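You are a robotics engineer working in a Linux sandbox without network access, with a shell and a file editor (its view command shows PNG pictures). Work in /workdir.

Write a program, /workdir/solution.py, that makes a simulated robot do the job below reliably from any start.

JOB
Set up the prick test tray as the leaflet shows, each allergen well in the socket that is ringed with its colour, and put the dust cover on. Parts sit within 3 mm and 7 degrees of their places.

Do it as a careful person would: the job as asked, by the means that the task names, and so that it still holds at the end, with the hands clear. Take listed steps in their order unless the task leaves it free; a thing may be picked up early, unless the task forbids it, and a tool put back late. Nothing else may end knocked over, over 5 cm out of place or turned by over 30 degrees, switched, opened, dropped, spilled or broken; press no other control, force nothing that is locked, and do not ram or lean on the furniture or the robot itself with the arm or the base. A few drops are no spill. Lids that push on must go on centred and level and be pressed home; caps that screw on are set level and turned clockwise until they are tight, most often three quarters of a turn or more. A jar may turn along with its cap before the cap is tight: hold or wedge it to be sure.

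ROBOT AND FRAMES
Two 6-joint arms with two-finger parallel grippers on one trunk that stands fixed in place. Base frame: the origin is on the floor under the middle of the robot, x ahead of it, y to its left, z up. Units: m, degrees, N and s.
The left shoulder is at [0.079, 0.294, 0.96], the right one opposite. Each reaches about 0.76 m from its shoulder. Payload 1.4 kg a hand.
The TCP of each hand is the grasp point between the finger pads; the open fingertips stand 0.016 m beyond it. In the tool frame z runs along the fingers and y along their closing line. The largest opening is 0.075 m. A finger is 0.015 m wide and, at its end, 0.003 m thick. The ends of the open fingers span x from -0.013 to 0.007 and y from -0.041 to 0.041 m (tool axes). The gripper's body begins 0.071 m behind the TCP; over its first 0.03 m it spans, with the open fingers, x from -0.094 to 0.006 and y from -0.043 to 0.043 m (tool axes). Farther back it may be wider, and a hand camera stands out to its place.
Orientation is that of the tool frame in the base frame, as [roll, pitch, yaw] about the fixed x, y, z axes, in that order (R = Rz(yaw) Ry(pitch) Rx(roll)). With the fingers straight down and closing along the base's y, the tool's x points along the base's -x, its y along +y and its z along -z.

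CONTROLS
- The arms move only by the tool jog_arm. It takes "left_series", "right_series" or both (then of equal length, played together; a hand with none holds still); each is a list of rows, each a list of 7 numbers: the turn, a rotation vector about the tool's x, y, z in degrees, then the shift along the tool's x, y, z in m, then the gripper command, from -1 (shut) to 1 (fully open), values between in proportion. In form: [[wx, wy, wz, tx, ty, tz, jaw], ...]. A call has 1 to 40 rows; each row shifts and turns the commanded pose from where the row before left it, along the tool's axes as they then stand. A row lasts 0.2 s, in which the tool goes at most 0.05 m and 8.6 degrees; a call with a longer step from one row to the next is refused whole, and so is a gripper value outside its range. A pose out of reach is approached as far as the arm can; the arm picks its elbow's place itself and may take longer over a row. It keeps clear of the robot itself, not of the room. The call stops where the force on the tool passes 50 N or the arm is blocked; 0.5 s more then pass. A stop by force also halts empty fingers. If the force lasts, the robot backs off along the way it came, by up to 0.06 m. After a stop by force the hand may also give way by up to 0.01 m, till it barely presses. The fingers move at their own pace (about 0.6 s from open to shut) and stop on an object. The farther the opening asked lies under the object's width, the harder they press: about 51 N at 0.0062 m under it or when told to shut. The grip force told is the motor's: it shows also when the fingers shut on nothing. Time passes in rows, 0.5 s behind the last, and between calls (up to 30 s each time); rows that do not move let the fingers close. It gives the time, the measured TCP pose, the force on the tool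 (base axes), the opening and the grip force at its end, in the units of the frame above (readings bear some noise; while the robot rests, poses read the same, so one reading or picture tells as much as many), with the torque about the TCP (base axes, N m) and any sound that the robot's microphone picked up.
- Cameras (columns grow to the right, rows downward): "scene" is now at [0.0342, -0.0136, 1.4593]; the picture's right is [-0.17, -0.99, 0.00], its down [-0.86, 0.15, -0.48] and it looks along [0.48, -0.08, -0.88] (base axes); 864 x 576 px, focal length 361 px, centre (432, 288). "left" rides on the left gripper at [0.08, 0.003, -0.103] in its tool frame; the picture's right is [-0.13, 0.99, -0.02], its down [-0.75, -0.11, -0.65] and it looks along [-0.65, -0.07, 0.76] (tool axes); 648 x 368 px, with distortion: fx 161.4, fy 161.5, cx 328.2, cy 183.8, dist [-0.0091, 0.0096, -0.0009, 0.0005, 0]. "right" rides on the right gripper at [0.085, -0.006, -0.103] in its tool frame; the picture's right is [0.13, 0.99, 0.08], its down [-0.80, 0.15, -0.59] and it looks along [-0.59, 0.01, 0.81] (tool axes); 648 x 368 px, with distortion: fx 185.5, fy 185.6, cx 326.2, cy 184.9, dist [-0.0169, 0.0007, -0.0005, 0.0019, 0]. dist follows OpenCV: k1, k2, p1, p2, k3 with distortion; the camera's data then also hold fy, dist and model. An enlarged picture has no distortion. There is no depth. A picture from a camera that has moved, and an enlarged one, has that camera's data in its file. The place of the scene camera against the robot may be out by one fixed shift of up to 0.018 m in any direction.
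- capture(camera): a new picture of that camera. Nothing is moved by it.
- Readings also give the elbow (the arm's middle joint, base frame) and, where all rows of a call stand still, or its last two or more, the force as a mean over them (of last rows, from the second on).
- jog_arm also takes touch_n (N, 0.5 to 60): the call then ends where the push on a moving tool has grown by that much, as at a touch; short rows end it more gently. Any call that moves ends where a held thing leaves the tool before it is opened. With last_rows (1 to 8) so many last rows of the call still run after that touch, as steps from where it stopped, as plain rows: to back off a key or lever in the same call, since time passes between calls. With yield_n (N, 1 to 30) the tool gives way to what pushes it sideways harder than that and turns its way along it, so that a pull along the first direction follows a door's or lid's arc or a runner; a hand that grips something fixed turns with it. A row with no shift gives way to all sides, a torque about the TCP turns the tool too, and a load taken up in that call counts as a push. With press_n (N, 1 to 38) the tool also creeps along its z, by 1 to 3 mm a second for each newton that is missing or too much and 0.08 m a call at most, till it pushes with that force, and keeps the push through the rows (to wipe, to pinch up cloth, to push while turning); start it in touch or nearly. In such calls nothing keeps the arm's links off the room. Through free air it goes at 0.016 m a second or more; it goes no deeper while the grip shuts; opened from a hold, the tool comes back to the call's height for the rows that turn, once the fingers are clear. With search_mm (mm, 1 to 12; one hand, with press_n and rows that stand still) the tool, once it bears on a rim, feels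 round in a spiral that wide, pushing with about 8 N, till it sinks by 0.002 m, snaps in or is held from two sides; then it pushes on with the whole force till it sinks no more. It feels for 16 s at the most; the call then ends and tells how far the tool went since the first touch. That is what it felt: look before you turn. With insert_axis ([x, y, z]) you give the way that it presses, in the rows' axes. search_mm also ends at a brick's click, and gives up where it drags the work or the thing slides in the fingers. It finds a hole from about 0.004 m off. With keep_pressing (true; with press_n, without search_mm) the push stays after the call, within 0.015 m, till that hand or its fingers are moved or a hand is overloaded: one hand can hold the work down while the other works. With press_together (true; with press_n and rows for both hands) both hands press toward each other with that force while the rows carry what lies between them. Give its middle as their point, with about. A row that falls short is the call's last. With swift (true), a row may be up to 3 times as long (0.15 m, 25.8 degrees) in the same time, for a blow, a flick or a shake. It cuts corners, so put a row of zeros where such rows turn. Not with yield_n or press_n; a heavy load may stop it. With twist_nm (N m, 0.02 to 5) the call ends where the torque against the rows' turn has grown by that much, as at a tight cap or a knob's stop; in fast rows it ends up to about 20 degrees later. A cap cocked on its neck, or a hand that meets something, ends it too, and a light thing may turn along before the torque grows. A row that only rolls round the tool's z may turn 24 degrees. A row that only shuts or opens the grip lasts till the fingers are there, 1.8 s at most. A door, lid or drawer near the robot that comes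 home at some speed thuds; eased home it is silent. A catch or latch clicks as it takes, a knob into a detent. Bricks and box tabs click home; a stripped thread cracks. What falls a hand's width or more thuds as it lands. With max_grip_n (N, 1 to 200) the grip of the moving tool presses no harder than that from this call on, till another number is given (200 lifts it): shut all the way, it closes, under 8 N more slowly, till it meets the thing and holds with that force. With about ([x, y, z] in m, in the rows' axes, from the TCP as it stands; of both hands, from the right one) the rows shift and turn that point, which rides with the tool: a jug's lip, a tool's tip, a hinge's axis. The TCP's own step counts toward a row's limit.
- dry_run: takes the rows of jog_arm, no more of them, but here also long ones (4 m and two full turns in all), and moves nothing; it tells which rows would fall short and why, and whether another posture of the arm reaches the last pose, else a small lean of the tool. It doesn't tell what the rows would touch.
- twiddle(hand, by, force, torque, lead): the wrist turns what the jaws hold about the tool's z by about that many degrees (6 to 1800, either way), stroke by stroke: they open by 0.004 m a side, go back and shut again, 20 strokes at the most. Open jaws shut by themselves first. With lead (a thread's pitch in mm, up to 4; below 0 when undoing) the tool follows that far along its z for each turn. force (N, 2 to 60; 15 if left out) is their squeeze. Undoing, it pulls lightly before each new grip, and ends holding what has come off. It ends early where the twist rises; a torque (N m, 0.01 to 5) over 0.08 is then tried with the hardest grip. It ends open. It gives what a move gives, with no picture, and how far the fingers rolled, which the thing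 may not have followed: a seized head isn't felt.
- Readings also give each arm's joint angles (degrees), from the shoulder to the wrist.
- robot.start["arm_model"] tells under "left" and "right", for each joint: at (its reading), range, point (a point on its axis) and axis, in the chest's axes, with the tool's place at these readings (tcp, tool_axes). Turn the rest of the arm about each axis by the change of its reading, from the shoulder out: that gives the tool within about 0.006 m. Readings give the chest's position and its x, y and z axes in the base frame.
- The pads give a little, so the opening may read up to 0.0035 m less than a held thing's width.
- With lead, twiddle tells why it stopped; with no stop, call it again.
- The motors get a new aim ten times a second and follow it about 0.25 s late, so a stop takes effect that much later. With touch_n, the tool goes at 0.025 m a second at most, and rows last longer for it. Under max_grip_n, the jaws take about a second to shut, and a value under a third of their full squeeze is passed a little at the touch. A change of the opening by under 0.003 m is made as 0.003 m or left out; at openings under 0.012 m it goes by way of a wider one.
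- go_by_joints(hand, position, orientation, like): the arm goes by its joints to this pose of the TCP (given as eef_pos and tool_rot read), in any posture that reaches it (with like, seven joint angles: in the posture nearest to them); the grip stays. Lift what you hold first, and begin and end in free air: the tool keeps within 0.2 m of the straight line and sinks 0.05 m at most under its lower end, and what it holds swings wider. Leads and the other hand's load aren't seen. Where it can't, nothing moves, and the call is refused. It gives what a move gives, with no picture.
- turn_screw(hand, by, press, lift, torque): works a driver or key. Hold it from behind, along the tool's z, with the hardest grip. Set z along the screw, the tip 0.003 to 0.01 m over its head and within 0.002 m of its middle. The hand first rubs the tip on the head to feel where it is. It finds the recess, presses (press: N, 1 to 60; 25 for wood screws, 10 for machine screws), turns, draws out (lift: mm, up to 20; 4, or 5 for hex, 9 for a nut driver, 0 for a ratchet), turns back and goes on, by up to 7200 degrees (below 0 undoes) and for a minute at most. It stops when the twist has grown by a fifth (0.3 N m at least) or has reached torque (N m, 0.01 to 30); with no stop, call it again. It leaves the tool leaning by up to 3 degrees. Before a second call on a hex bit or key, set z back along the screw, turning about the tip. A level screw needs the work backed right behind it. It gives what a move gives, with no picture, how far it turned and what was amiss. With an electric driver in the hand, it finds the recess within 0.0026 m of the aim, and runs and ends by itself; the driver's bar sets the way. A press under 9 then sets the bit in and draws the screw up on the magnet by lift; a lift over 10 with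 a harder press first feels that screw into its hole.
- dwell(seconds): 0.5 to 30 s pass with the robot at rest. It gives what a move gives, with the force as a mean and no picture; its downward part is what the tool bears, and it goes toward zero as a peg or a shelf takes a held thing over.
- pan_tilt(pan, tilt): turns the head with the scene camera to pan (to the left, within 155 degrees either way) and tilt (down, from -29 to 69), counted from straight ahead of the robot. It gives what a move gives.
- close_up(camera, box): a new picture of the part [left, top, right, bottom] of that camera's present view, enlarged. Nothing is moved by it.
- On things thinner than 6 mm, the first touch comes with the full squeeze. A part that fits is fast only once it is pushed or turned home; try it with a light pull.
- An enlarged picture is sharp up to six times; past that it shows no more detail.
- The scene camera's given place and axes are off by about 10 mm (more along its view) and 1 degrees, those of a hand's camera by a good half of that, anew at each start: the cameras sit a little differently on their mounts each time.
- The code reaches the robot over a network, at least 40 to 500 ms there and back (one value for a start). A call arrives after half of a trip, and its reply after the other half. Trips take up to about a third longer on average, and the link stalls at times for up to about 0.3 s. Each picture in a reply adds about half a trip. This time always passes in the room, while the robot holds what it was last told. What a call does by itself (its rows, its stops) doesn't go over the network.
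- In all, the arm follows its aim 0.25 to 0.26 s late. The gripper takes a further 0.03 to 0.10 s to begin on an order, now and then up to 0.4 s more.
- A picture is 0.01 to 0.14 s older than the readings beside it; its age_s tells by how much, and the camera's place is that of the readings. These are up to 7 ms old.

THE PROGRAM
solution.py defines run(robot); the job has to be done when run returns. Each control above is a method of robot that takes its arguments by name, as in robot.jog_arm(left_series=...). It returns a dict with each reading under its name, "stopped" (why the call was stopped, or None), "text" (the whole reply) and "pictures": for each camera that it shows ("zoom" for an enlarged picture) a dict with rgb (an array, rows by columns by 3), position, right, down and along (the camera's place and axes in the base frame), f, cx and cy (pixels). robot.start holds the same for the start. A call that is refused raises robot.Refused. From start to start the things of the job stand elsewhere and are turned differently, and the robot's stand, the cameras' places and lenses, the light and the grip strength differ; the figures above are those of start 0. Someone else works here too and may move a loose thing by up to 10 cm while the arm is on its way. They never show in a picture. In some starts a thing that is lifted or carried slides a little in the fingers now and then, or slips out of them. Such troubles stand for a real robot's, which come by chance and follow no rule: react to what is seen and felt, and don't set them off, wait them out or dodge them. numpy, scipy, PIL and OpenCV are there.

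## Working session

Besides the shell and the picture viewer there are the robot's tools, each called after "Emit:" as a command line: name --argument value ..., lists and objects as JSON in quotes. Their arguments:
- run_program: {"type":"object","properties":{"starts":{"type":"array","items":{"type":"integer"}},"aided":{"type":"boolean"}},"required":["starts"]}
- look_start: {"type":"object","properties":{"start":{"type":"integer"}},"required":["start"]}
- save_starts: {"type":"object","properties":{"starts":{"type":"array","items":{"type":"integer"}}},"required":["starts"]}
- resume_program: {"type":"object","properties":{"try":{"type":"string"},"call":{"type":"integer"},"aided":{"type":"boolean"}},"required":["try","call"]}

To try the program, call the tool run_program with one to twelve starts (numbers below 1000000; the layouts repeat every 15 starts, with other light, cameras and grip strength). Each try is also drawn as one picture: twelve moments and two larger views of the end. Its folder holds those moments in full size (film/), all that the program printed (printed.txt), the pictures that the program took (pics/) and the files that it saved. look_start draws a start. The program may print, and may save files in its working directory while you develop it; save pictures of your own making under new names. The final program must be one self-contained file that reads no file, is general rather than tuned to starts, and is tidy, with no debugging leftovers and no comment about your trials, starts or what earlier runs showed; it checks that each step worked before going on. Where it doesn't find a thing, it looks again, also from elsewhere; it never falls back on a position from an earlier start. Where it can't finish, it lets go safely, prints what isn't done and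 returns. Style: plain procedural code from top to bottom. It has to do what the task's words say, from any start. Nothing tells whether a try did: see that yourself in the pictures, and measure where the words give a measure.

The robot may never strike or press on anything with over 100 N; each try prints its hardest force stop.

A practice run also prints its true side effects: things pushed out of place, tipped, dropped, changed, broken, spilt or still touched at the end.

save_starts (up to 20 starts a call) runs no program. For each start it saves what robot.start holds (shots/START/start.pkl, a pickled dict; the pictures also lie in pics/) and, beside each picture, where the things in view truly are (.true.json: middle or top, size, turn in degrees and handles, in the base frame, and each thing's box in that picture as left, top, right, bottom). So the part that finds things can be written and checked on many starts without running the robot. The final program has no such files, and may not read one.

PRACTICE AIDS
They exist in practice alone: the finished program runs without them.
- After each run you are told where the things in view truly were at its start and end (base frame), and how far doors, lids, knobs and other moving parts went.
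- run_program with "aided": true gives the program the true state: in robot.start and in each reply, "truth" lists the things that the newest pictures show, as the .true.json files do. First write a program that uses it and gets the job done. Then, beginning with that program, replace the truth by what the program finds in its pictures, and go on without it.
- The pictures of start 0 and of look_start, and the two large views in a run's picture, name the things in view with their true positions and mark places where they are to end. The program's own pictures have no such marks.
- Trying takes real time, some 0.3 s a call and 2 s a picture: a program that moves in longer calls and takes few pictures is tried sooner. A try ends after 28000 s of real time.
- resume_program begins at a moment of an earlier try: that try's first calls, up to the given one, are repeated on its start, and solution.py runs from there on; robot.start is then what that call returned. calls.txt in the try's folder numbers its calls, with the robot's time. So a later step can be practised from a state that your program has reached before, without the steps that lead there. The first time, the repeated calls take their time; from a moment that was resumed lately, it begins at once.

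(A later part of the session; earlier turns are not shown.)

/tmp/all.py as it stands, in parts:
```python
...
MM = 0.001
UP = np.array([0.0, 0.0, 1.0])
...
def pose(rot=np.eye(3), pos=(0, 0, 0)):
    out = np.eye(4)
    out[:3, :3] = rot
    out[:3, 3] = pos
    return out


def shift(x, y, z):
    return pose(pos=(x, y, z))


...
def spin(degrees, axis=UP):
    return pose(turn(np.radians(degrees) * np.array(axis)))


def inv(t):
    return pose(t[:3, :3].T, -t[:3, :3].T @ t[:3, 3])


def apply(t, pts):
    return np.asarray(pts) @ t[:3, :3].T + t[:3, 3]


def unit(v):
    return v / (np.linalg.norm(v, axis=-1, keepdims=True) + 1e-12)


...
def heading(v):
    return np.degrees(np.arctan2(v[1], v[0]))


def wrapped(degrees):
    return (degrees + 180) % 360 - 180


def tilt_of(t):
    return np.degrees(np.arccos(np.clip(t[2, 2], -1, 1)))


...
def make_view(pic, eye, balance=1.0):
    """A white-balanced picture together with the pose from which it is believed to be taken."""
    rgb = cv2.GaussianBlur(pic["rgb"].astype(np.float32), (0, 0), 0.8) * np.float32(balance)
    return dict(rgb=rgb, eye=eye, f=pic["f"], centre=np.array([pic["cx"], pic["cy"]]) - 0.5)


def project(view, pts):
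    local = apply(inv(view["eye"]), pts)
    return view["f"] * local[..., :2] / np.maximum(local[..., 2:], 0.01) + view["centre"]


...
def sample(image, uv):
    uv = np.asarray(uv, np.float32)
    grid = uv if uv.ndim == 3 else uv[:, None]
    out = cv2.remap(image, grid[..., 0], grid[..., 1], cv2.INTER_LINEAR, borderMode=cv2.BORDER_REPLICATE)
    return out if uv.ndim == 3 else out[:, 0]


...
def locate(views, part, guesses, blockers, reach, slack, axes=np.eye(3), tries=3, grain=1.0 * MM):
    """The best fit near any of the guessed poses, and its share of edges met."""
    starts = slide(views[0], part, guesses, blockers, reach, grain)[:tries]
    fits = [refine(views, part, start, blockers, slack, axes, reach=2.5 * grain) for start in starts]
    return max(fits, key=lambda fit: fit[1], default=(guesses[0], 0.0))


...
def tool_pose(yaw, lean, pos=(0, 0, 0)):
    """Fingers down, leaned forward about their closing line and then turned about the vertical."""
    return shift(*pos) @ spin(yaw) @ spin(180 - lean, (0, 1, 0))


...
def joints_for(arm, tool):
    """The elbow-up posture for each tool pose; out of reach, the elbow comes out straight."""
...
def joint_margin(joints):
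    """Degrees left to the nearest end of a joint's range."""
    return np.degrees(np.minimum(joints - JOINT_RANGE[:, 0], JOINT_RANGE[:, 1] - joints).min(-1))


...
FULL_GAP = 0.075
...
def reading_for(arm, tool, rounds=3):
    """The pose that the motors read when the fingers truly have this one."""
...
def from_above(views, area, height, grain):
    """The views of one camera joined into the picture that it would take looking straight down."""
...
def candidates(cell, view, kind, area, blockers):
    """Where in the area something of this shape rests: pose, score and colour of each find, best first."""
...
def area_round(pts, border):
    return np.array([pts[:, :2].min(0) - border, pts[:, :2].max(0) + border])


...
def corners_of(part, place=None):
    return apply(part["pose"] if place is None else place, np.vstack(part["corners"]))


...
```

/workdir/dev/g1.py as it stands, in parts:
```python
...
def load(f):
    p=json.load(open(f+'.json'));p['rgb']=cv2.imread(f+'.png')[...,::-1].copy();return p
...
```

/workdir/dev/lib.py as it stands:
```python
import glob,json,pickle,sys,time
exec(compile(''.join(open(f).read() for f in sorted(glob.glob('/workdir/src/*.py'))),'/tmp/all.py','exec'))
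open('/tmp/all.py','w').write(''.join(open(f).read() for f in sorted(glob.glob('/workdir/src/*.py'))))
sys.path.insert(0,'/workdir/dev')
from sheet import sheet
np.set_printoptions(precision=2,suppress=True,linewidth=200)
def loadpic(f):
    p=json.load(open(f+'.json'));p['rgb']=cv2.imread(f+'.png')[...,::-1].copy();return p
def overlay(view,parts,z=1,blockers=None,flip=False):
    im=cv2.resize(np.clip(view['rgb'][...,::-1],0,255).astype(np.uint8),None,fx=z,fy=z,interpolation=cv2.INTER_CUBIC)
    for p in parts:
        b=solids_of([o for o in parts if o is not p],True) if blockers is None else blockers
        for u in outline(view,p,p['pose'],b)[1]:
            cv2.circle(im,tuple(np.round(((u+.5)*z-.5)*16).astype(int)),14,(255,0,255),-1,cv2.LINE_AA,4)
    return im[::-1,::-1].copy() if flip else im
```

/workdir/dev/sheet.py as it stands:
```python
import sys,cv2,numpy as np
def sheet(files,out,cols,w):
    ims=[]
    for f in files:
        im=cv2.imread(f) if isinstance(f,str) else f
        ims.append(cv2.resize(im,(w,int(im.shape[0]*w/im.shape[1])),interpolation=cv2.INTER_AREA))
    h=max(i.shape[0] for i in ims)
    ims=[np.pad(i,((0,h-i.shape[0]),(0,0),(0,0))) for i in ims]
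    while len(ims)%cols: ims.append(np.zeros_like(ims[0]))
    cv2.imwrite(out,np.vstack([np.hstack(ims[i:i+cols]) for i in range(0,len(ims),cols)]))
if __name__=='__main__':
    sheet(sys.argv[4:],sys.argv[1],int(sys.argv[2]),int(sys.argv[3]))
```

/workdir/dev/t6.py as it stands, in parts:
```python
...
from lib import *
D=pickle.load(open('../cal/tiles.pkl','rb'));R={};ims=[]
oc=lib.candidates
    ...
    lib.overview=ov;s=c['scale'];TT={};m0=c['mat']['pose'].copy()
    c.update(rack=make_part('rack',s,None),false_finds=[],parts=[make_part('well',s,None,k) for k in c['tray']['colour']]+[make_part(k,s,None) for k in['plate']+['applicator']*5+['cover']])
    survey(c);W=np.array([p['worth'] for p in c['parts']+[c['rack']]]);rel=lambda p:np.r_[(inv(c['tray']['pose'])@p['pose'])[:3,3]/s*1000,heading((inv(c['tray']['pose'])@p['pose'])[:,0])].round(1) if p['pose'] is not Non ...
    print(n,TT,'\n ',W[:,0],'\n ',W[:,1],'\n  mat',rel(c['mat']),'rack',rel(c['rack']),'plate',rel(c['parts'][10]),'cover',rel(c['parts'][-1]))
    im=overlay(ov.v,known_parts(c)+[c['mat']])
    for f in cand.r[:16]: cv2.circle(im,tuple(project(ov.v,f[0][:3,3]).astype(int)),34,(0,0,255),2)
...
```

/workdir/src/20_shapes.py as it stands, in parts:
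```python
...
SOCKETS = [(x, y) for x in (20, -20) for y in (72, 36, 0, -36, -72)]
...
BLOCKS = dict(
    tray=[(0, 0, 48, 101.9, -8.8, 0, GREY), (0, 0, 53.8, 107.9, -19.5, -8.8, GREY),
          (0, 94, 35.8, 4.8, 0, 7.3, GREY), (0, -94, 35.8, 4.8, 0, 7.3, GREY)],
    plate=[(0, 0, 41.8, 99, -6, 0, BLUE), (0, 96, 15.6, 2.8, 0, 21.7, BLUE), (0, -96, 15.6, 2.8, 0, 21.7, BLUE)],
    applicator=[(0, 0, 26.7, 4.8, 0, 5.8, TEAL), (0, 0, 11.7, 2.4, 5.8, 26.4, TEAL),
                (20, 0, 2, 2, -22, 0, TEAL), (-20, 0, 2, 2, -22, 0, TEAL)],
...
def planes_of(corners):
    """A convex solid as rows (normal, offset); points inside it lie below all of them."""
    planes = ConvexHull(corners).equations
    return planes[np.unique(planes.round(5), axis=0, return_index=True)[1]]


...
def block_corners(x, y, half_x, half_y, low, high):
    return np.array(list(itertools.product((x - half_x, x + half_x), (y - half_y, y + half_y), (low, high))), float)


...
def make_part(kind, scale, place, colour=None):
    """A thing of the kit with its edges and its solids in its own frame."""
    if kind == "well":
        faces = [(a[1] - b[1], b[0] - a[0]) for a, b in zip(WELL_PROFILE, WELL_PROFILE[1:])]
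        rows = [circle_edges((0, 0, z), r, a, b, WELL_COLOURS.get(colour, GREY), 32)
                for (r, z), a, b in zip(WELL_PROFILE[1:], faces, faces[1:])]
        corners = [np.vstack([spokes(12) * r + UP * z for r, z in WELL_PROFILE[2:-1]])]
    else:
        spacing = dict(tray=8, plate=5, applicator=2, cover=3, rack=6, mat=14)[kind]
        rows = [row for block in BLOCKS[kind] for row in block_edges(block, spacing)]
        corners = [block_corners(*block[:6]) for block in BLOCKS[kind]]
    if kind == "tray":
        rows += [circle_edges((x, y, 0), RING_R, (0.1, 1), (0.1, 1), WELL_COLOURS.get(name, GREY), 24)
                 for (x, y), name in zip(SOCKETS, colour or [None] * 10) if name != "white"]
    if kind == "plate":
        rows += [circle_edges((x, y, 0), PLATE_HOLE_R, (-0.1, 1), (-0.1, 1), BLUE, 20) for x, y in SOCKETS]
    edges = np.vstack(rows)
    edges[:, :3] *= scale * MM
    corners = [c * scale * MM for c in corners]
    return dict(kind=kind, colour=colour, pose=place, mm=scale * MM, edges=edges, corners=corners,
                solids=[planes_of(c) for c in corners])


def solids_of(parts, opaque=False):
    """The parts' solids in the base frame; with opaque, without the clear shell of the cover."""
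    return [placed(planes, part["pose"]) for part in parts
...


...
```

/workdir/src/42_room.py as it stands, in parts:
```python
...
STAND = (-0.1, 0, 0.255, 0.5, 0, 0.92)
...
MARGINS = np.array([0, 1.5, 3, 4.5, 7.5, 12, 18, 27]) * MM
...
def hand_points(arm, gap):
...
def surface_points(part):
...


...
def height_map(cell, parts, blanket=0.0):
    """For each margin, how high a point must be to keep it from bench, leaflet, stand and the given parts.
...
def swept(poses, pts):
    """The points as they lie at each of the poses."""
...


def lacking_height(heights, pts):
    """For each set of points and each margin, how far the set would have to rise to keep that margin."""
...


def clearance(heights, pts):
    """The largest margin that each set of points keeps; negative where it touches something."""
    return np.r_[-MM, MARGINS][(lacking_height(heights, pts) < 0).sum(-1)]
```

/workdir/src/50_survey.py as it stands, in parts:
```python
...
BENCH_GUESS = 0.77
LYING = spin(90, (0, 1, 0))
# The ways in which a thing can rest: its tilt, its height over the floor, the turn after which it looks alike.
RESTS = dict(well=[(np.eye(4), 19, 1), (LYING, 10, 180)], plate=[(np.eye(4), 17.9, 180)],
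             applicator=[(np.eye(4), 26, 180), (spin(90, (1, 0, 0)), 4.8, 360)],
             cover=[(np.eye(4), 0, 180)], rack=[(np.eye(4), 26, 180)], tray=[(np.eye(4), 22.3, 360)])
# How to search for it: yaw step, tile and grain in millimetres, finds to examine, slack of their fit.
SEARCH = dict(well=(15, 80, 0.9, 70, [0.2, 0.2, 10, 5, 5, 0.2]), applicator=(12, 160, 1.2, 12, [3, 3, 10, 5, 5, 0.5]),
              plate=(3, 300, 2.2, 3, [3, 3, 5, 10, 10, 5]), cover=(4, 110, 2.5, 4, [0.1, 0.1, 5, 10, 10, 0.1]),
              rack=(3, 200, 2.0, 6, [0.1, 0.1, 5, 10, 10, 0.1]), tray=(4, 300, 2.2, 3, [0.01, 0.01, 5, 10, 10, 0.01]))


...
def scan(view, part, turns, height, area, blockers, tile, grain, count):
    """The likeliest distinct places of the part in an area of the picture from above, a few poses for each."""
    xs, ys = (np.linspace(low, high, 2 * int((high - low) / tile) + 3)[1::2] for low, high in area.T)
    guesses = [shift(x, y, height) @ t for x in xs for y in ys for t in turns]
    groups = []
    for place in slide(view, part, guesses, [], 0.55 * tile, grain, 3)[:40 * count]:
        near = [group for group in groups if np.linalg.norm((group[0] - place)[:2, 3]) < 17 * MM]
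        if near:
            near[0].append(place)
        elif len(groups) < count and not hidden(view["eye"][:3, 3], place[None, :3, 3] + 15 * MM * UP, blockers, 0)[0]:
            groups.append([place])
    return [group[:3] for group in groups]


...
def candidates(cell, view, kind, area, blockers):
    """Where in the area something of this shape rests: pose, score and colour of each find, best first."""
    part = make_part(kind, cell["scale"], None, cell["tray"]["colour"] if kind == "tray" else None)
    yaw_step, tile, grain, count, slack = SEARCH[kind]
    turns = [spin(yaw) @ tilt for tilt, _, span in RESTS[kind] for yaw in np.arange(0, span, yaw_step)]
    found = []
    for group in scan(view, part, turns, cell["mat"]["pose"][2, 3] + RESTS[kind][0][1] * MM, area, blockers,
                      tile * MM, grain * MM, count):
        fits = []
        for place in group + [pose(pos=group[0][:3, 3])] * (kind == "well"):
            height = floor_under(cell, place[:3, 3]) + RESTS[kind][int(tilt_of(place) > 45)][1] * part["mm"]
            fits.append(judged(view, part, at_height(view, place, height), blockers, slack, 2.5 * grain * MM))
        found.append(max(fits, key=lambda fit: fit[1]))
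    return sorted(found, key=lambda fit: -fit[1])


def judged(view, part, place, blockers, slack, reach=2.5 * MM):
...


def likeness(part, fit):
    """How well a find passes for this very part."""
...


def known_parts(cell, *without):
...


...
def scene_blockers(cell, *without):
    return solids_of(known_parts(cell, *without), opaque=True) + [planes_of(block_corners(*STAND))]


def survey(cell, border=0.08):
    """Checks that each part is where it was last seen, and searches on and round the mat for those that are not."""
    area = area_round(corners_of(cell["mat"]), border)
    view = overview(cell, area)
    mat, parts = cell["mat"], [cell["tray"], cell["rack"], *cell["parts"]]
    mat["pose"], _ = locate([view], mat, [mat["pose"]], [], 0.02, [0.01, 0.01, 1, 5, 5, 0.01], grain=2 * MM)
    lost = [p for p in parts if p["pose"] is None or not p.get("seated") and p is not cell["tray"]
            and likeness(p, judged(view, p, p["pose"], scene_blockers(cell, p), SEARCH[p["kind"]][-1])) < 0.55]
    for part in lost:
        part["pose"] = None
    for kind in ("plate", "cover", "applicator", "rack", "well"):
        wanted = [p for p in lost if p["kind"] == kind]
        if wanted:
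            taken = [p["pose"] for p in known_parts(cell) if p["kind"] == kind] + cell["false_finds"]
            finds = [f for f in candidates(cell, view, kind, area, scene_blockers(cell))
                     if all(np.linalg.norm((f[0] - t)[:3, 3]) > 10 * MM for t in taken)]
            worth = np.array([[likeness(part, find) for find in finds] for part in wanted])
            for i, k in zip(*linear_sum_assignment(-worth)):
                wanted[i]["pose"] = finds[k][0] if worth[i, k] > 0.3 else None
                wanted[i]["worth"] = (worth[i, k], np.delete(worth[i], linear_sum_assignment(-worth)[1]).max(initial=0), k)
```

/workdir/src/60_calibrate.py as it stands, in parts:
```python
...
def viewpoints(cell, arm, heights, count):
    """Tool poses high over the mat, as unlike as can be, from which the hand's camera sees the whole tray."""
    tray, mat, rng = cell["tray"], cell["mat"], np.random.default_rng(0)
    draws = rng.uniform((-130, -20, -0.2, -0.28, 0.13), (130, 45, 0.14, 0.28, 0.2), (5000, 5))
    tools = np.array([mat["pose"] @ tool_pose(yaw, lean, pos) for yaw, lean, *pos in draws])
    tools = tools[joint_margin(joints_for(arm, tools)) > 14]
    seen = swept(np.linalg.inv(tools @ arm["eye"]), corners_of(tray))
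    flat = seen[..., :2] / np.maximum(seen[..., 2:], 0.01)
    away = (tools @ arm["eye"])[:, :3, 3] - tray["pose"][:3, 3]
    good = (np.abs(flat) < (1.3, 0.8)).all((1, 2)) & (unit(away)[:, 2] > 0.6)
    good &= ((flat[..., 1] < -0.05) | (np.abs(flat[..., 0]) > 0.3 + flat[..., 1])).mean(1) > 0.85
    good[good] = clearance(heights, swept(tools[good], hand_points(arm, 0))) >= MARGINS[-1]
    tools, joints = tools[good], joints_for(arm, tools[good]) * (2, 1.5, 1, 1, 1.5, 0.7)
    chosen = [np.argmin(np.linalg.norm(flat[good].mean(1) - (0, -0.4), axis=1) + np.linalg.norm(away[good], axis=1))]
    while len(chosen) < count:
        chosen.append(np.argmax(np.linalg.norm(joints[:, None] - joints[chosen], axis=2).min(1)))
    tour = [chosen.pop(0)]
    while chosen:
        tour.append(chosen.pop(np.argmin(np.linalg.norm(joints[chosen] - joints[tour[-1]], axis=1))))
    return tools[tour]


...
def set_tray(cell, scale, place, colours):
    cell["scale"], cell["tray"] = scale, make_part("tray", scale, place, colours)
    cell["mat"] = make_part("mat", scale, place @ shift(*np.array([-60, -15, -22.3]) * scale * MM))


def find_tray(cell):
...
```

View /tmp/a.png

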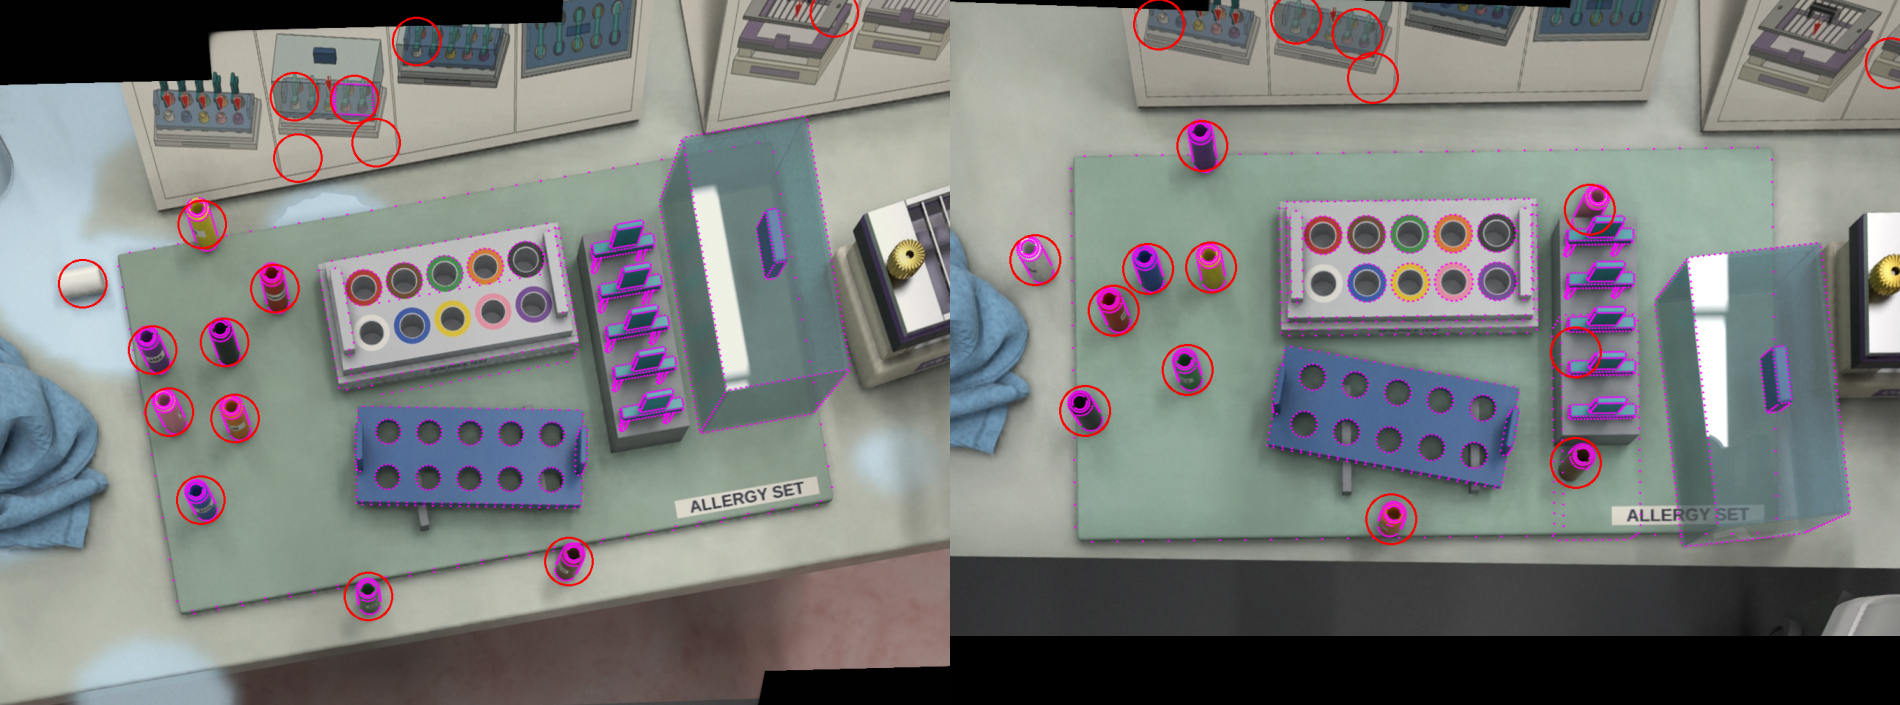

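```bash
cd /workdir && python3 - <<'EOF'
s=open('src/50_survey.py').read()
s=s.replace('''             cover=[(np.eye(4), 0, 180)], rack=[(np.eye(4), 26, 180)], tray=[(np.eye(4), 22.3, 360)])''','''             cover=[(np.eye(4), 0, 180)])''')
s=s.replace(''',
              rack=(3, 200, 2.0, 6, [0.1, 0.1, 5, 10, 10, 0.1]), tray=(4, 300, 2.2, 3, [0.01, 0.01, 5, 10, 10, 0.01]))''',')')
s=s.replace('''None, cell["tray"]["colour"] if kind == "tray" else None)''','None)')
s=s.replace('''        for place in group + [pose(pos=group[0][:3, 3])] * (kind == "well"):
''','''        if kind == "well":
            group += [pose(pos=group[0][:3, 3])] + [place @ END_OVER_END for place in group if tilt_of(place) > 45]
        for place in group:
''').replace('LYING = spin(90, (0, 1, 0))','LYING, END_OVER_END = spin(90, (0, 1, 0)), spin(180, (1, 0, 0))')
s=s.replace('''    return solids_of(known_parts(cell, *without), opaque=True) + [planes_of(block_corners(*STAND))]
''','''    """What can hide a part from the scene camera: the other parts, the robot's stand and the leaflet."""
    leaflet = apply(cell["mat"]["pose"], block_corners(420, -215, 205, 485, -10, 55) * cell["mat"]["mm"])
    return solids_of(known_parts(cell, *without), opaque=True) + [planes_of(block_corners(*STAND)), planes_of(leaflet)]
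''')
a=s.index('    mat, parts = cell["mat"]');b=s.index('    for part in lost:')
s=s[:a]+'''    for fixture in (cell["mat"], cell["rack"]):
        place, score = locate([view], fixture, [fixture["pose"]], scene_blockers(cell, fixture), 0.008,
                              [0.01, 0.01, 1, 5, 5, 0.01])
        fixture["pose"] = place if score > 0.5 else fixture["pose"]
    lost = [p for p in cell["parts"] if p["pose"] is None or not p["seated"]
            and likeness(p, judged(view, p, p["pose"], scene_blockers(cell, p), SEARCH[p["kind"]][-1])) < 0.6]
'''+s[b:]
s=s.replace('("plate", "cover", "applicator", "rack", "well")','("plate", "cover", "applicator", "well")').replace("place[None, :3, 3] + 15 * MM * UP","place[None, :3, 3] + 12 * MM * UP")
open('src/50_survey.py','w').write(s)
s=open('src/60_calibrate.py').read()
s=s.replace('''-22.3]) * scale * MM))
''','''-22.3]) * scale * MM))
    cell["rack"] = make_part("rack", scale, place @ shift(*np.array([-60, -155, 3.7]) * scale * MM))
''')
open('src/60_calibrate.py','w').write(s)
s=open('src/20_shapes.py').read()
s=s.replace("solids=[planes_of(c) for c in corners])","solids=[planes_of(c) for c in corners], seated=False)")
open('src/20_shapes.py','w').write(s)
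s=open('dev/t6.py').read()
s=s.replace("c.update(rack=make_part('rack',s,None),","set_tray(c,s,c['tray']['pose'],c['tray']['colour']);c.update(").replace("+[c['rack']]","")
a=s.index("    print(n,TT");b=s.index("    im=overlay")
s=s[:a]+"    print(n,W[:,0],W[[4,5,11],1])\n"+s[b:]
open('dev/t6.py','w').write(s)
EOF
cat > src/70_plan.py <<'EOF'


# ---------------------------------------------------------------- choosing arm, grasp and way

SOCKET_DEPTH = 16
PAD, PAD_END = np.array([0.5, 0, 7]) * MM, np.array([1.5, 0, 11.5]) * MM
# What it costs to come no nearer to anything than each of the MARGINS; the first entry is for a collision.
TIP_COSTS = np.array([np.inf, 7, 3, 1.5, 0.7, 0.2, 0, 0, 0])
HAND_COSTS = np.array([np.inf, np.inf, 14, 8, 4, 2, 0.7, 0.2, 0])
STOPOVER_COST = 5


def grasps_of(part):
    """The ways to hold a part: the tool's pose in the part's frame, the width gripped, and a cost."""
    leans, steep = range(-30, 51, 10), [-120, -110, -100, -90, -80, -70, -60, -52, 60, 70, 80, 90, 100, 110, 120]
    ways = dict(
        well=[((0, 0, 12), spin(0), leans, PAD, 20, 0), ((0, 0, 10), spin(0), steep, PAD_END, 20, 1)]
        + [((0, 0, 0), spin(side, (1, 0, 0)), [0], PAD_END, 38, 2) for side in (90, -90)],
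        plate=[((0, y, 13.5), spin(yaw), leans, PAD, 5.6, 0) for y in (96, -96) for yaw in (0, 180)],
        applicator=[((0, 0, 19.5), spin(yaw), leans, PAD, 4.8, 0) for yaw in (0, 180)]
        + [((0, 0, 19.5), spin(yaw), leans, PAD, 23.4, 3) for yaw in (90, -90)]
        + [((0, 0, 3), spin(yaw), steep, PAD_END, 53.4, 5) for yaw in (90, -90)],
        cover=[((0, 0, 78.5), spin(yaw), leans, PAD, 9.6, 0) for yaw in (90, -90)]
        + [((0, 0, 78.5), spin(yaw), leans, PAD, 43.2, 3) for yaw in (0, 180)])[part["kind"]]
    return [dict(tool=shift(*np.multiply(middle, part["mm"])) @ facing @ tool_pose(0, lean) @ shift(*-pad),
                 width=width * part["mm"], cost=cost + min(abs(lean - 10), 40) ** 2 / 1200)
            for middle, facing, angles, pad, width, cost in ways for lean in angles]


def alike(part, place):
    """All the poses in which the part looks as it does at this one."""
    if part["kind"] != "well":
        return [place, place @ spin(180)]
    axis = place[:3, 2]
    level = unit(np.cross(UP, axis) if abs(axis[2]) < 0.7 else np.cross(axis, (1, 0, 0)))
    return [pose(np.c_[np.cross(level, axis), level, axis], place[:3, 3]) @ spin(a) for a in range(0, 360, 12)]


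def seat_of(cell, part):
    """Where the leaflet wants the part."""
    rank = [p is part for p in cell["parts"] if p["kind"] == part["kind"]].index(True)
    spot = dict(well=(*SOCKETS[rank], 19 - SOCKET_DEPTH), plate=(0, 0, 13.3),
                applicator=(0, SOCKETS[rank][1], 38 - SOCKET_DEPTH), cover=(0, 0, -8.8))[part["kind"]]
    return cell["tray"]["pose"] @ shift(*np.multiply(spot, part["mm"]))


def tool_costs(cell, arm, tools, gap, heights):
    """How awkward each tool pose is for the joints and for the room round the hand; infinite if impossible."""
    costs = np.full(len(tools), np.inf)
    reads = reading_for(arm, tools, 1)
    margin = np.minimum(*(joint_margin(joints_for(arm, shift(0, 0, z) @ reads)) for z in (0, 0.045)))
    able = (margin > 3) & (tools[:, 2, 2] < -0.45)
    if able.any():
        pts = hand_points(arm, gap)
        tips, rest = (swept(tools[able], pts[(pts[:, 2] > -5 * MM) == which]) for which in (True, False))
        beyond = (apply(inv(cell["mat"]["pose"]), rest[:, ::7]) / cell["mat"]["mm"])[..., 1]
        off_mat = np.maximum(np.abs(beyond).max(1) - BLOCKS["mat"][0][3] - 20, 0)
        costs[able] = (TIP_COSTS[clearance(heights, tips)] + HAND_COSTS[clearance(heights, rest)]
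                       + (np.maximum(28 - margin[able], 0) / 10) ** 2 + (off_mat / 45) ** 2)
    return costs


def cheapest(cell, grasps, places, opening, heights, extra=0):
    """For each arm and grasp, the lowest cost over the part's poses, and which pose has it."""
    costs = np.zeros((len(cell["arms"]), len(grasps), len(places)))
    for (k, arm), width in itertools.product(enumerate(cell["arms"].values()), {g["width"] for g in grasps}):
        chosen = [i for i, g in enumerate(grasps) if g["width"] == width]
        tools = np.concatenate([np.array(places) @ grasps[i]["tool"] for i in chosen])
        costs[k, chosen] = tool_costs(cell, arm, tools, width + opening, heights).reshape(len(chosen), -1) + extra
    return costs.min(2), np.array(places)[costs.argmin(2)]


def stopovers(cell, part, heights):
    """Free places where the part can be put down to be taken anew."""
    mm, mat, kind = part["mm"], cell["mat"]["pose"], part["kind"]
    if kind == "applicator":
        slots = [cell["rack"]["pose"] @ shift(x * mm, 0, 0) @ spin(90) for x in (-72, -36, 0, 36, 72)]
        others = [p["pose"] for p in known_parts(cell, part) if p["kind"] == kind]
        places = [t for t in slots if all(np.linalg.norm((t - other)[:3, 3]) > 0.02 for other in others)]
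    else:
        places = []
    tilt, height, _ = RESTS[kind][-1]
    turns = [shift(0, 0, (6 if kind == "plate" else height) * mm) @ spin(yaw) @ tilt for yaw in range(0, 360, 45)]
    turns += [shift(0, 0, 19 * mm)] * (kind == "well")
    grid = [mat @ shift(x * mm, y * mm, 0) for x in range(-135, 136, 15) for y in range(-270, 271, 15)]
    for t in turns:
        spots = np.array(grid) @ t
        pts = swept(spots, np.vstack(part["corners"]) if kind == "well" else surface_points(part))
        on_mat = (np.abs(apply(inv(mat), pts))[..., :2] < np.multiply(BLOCKS["mat"][0][2:4], mm)).all((1, 2))
        pts[..., 2] = mat[2, 3] + MARGINS[-1] + MM
        spots = spots[on_mat & (clearance(heights, pts) == len(MARGINS))]
        if len(spots):
            nearest = {np.argmin(np.linalg.norm(spots[:, :2, 3] - wish, axis=1))
                       for wish in ((0.3, 0.2), (0.42, 0.18), (0.3, 0), (0.3, -0.2))}
            places += [spots[k] for k in nearest]
    return places


def settling(part, place):
    """Poses from which the part, let go, comes to rest at this one, with a cost for each."""
    if part["kind"] != "well" or tilt_of(place) > 45:
        return alike(part, place), 0
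    tips = (0, 7, -7, 13, -13)
    rims = [shift(*np.array([8 * np.sign(tip), 0, -19]) * part["mm"]) for tip in tips]
    poses = [t @ rim @ spin(tip, (0, 1, 0)) @ inv(rim) for tip, rim in zip(tips, rims) for t in alike(part, place)]
    return poses, np.repeat(np.square(tips) / 45, len(poses) // len(tips))


def plan_move(cell, part):
    """The first move on the cheapest way to the part's seat, which may lead over stopovers; None if there is none."""
    heights, grasps = height_map(cell, known_parts(cell, part)), grasps_of(part)
    grip_costs = np.array([g["cost"] for g in grasps])
    take, sources = cheapest(cell, grasps, alike(part, part["pose"]), TAKE_OPENING, heights)
    rests = [seat_of(cell, part)]
    puts = [cheapest(cell, grasps, alike(part, rests[0]), PUT_OPENING, heights)]
    onward = np.zeros(1)
    if (take + grip_costs + puts[0][0]).min() > take.min() + puts[0][0].min() + STOPOVER_COST:
        rests += stopovers(cell, part, heights)
        puts += [cheapest(cell, grasps, poses, PUT_OPENING, heights, extra)
                 for poses, extra in (settling(part, rest) for rest in rests[1:])]
        takes = [cheapest(cell, grasps, alike(part, rest), TAKE_OPENING, heights)[0] for rest in rests[1:]]
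        onward = np.r_[0, np.full(len(takes), np.inf)]
        for _ in range(3):
            best = np.min([put + rest for (put, _), rest in zip(puts, onward)], axis=0) + grip_costs
            onward[1:] = [(again + best).min() + STOPOVER_COST for again in takes]
    total = np.array([take + grip_costs + put + rest for (put, _), rest in zip(puts, onward)])
    stop, side, grasp = np.unravel_index(np.argmin(total), total.shape)
    if np.isinf(total.min()):
        return None
    return dict(arm=list(cell["arms"].values())[side], grasp=grasps[grasp], source=sources[side, grasp],
                target=puts[stop][1][side, grasp], rest=rests[stop], final=stop == 0, heights=heights, cost=total.min())
EOF
sed -i 's/^STOPOVER_COST = 5/STOPOVER_COST = 5\nTAKE_OPENING, PUT_OPENING = 14 * MM, 8 * MM/' src/70_plan.py
python3 - <<'EOF'
s=open('src/42_room.py').read()
a=s.index('def clearance')
s=s[:a]+'''def clearance(heights, pts):
    """How many of the margins each set of points keeps; none where it touches something."""
    return (lacking_height(heights, pts) < 0).sum(-1)
'''
open('src/42_room.py','w').write(s)
s=open('src/60_calibrate.py').read()
s=s.replace("hand_points(arm, 0))) >= MARGINS[-1]","hand_points(arm, FULL_GAP))) == len(MARGINS)").replace("> 0.3 + flat","> 0.5 + flat")
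open('src/60_calibrate.py','w').write(s)
EOF
cd dev; python3 t6.py; cat > t7.py <<'EOF'
from lib import *
R=pickle.load(open('../cal/cells.pkl','rb'))
def tp(T):
    y=T[:3,1];psi=heading(y)-90;f=spin(psi)[:3,0];return '%d/%d'%(wrapped(psi),round(np.degrees(np.arctan2(T[:3,2]@f,-T[2,2]))))+('r%d'%np.degrees(np.arcsin(y[2])) if abs(y[2])>.1 else '')
for n,c in R.items():
    if len(sys.argv)>1 and str(n) not in sys.argv[1:]: continue
    t=time.time();out=[]
    for p in c['parts']:
        for k in range(4):
            m=plan_move(c,p)
            nm=(p['colour'] or p['kind'])[:4]
            if m is None: out.append(nm+' NONE');break
            if m['cost']>5 or k or p['kind'] in('plate','cover'): out.append('%s %s %.0f %s>%s%s w%d'%(nm,m['arm']['side'][0],m['cost'],tp(m['source']@m['grasp']['tool']),tp(m['target']@m['grasp']['tool']),'' if m['final'] else '[t%d]'%round(tilt_of(m['target'])),m['grasp']['width']*1000))
            p['pose']=m['rest']
            if m['final']: break
        p['pose']=seat_of(c,p)
    print(n,round(time.time()-t),' | '.join(out))
EOF
python3 t7.py
```

```text
0 [0.8  0.84 0.74 0.79 0.87 0.65 0.84 0.82 0.87 0.83 0.95 0.83 0.81 0.82 0.83 0.82 0.77] [0.47 0.6  0.42]
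1 [0.7  0.31 0.75 0.73 0.82 0.83 0.87 0.51 0.83 0.81 0.93 0.87 0.85 0.87 0.87 0.84 0.77] [0.36 0.63 0.57]
4 [0.84 0.77 0.81 0.76 0.82 0.67 0.84 0.76 0.88 0.88 0.92 0.87 0.84 0.86 0.83 0.84 0.79] [0.52 0.56 0.47]
5 [0.62 0.85 0.64 0.71 0.78 0.79 0.63 0.6  0.86 0.86 0.88 0.86 0.86 0.86 0.84 0.85 0.85] [0.55 0.66 0.45]
6 [0.73 0.83 0.68 0.82 0.83 0.8  0.8  0.8  0.88 0.78 0.94 0.84 0.84 0.84 0.83 0.83 0.86] [0.5  0.62 0.51]
8 [0.76 0.79 0.67 0.81 0.81 0.86 0.8  0.73 0.83 0.79 0.93 0.85 0.84 0.83 0.85 0.82 0.84] [0.5  0.6  0.42]
9 [0.74 0.77 0.82 0.78 0.87 0.81 0.86 0.6  0.84 0.84 0.89 0.82 0.8  0.79 0.78 0.78 0.8 ] [0.37 0.67 0.57]
10 [0.78 0.85 0.84 0.49 0.85 0.77 0.77 0.75 0.9  0.76 0.89 0.89 0.84 0.84 0.85 0.83 0.77] [0.47 0.62 0.43]
11 [0.83 0.79 0.77 0.74 0.83 0.86 0.74 0.78 0.85 0.78 0.95 0.87 0.87 0.85 0.84 0.84 0.86] [0.27 0.59 0.49]
13 [0.72 0.81 0.89 0.74 0.82 0.84 0.86 0.77 0.87 0.86 0.89 0.85 0.84 0.83 0.83 0.82 0.77] [0.4  0.65 0.4 ]
0 2 whit NONE | plat l 1 -1/10>9/10 w5 | cove r 1 9/40>99/40 w9
1 7 brow l 33 93/10r-11>45/10[t90] w19 | brow l 14 45/-30>-60/53[t7] w19 | brow l 3 -35/40>36/40 w19 | blac l 7 0/40>-72/40 w19 | purp l 7 -11/40>-84/40 w19 | plat l 1 10/20>0/20 w5 | appl r 9 0/41>90/40 w23 | cove r 1 0/40>90/40 w9
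4 6 blac l 8 -23/50>-96/50 w18 | whit l 20 7/-30>-47/53[t7] w18 | whit l 4 -11/30>-48/30 w18 | yell l 6 -96/-30>-144/-30 w18 | purp l 6 12/30>-72/30 w18 | plat l 1 -4/10>7/10 w5 | cove r 1 7/40>97/40 w8
5 2 gree NONE | oran NONE | whit r 6 83/40>72/40 w18 | purp l 8 11/30>-84/30 w18 | plat l 1 4/10>3/10 w5 | cove r 0 6/20>93/20 w8
6 5 gree l 40 87/10r-11>86/10[t90] w18 | gree l 18 86/-30>-84/60 w18 | oran l 6 23/50>0/50 w18 | blac l 7 83/40>-84/40 w18 | blue l 6 0/20>-84/20 w18 | pink l 6 -72/50>0/50 w18 | purp l 6 -96/30>-84/30 w18 | plat l 1 1/20>-3/20 w5 | cove r 1 -8/40>86/40 w8
8 2 purp l 5 -60/10>-60/10 w19 | plat l 1 13/0>14/0 w5 | cove l 2 14/40>-75/40 w9
9 2 brow l 5 35/50>0/50 w19 | whit l 5 -48/40>-72/40 w19 | plat r 2 10/30>0/30 w5 | cove r 2 0/40>90/40 w9
10 4 oran l 30 91/-30>-71/53[t7] w19 | oran r 2 96/-10>-72/-10 w19 | blue l 6 -59/-20>-132/-20 w19 | plat l 2 6/0>6/0 w5 | cove r 0 6/20>96/20 w9
11 8 gree l 8 -35/50>-12/50 w19 | oran r 8 71/50>96/50 w19 | pink l 6 47/40>-24/40 w19 | purp r 23 -10/0>122/0[t90] w19 | purp r 14 122/-30>0/53[t7] w19 | purp r 3 48/10>60/10 w19 | plat r 2 -16/10>-12/10 w5 | cove r 1 -12/30>77/30 w9
13 2 brow r 6 0/0>-60/0 w19 | pink r 6 0/0>84/0 w19 | plat r 1 -10/0>0/0 w5 | cove r 0 6/10>90/10 w9
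```

```bash
cd /workdir/dev && cat > t8.py <<'EOF'
from lib import *
D=pickle.load(open('../cal/tiles.pkl','rb'));R=pickle.load(open('../cal/cells.pkl','rb'));ims=[];out={}
for n,(c,tiles) in D.items():
    c=R[n];area=area_round(corners_of(c['mat']),.08)
    v=from_above([make_view(p,c['eye'],c['balance']) for p in tiles],area+[(0,-.02),(.04,.02)],c['mat']['pose'][2,3],.6*MM)
    X,Y=np.meshgrid(np.arange(170,260,.5),np.arange(-150,180,5),indexing='ij')
    g=np.log(sample(v['rgb'],project(v,apply(c['mat']['pose'],np.dstack([X,Y,X*0-8.4])*c['mat']['mm']))).sum(2))
    d=np.abs(np.median(g[2:]-g[:-2],1));pk=[i for i in range(1,len(d)-1) if d[i]>.025 and d[i]>=d[i-1] and d[i]>d[i+1]]
    print(n,[(float(X[i+1,0]),round(float(d[i]),2)) for i in pk][:5],c['parts'][5]['pose'][:3,3])
    if n in(0,1,5,9,10):
        W=c['parts'][:10];F=candidates(c,v,'well',area,scene_blockers(c,*W));out[n]=(c,v,F)
        for w,k in((W[5],5),(W[4],3),(W[1 if n==1 else 3],2)):
          for f in sorted(F,key=lambda f:-likeness(w,f))[:k]:
            u=project(v,f[0][:3,3]).astype(int)-50;vv=dict(v,rgb=cv2.getRectSubPix(v['rgb'],(101,101),tuple(map(float,u+50))),centre=v['centre']-u)
            im=overlay(vv,[make_part('well',c['scale'],f[0])],2);cv2.putText(im,'%.2f %.2f'%(likeness(w,f),f[1]),(2,14),0,.5,(0,255,255));ims.append(im)
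sheet(ims,'/tmp/a.png',10,180);pickle.dump(out,open('/tmp/t8.pkl','wb'))
EOF
python3 t8.py
```

```text
0 [(197.0, 0.03), (203.5, 0.14), (207.0, 0.06), (208.0, 0.07)] [0.63 0.2  0.76]
1 [(171.0, 0.11), (185.5, 0.16), (188.5, 0.26), (190.5, 0.73), (198.5, 0.23)] [0.29 0.22 0.76]
4 [(214.5, 0.12), (217.0, 0.1), (219.0, 0.5), (220.0, 0.47), (228.0, 0.11)] [0.22 0.2  0.75]
5 [(206.0, 0.07), (207.0, 0.07), (210.0, 0.07)] [0.26 0.25 0.76]
6 [(171.0, 0.1), (204.5, 0.12), (206.5, 0.11), (210.0, 0.41), (219.0, 0.06)] [0.33 0.17 0.76]
8 [(171.0, 0.1), (184.5, 0.12), (188.5, 0.3), (190.0, 0.76), (198.5, 0.22)] [0.42 0.34 0.76]
9 [(171.5, 0.05), (204.0, 0.13), (205.0, 0.17), (208.0, 0.34), (217.0, 0.03)] [0.61 0.02 0.77]
10 [(197.0, 0.14), (200.5, 0.17)] [0.28 0.18 0.77]
11 [(171.0, 0.08), (186.5, 0.13), (190.0, 0.28), (192.0, 0.78), (200.5, 0.25)] [0.61 0.05 0.77]
13 [(207.0, 0.15), (210.0, 0.26), (211.5, 0.67), (219.5, 0.19), (220.5, 0.16)] [0.43 0.21 0.75]
```

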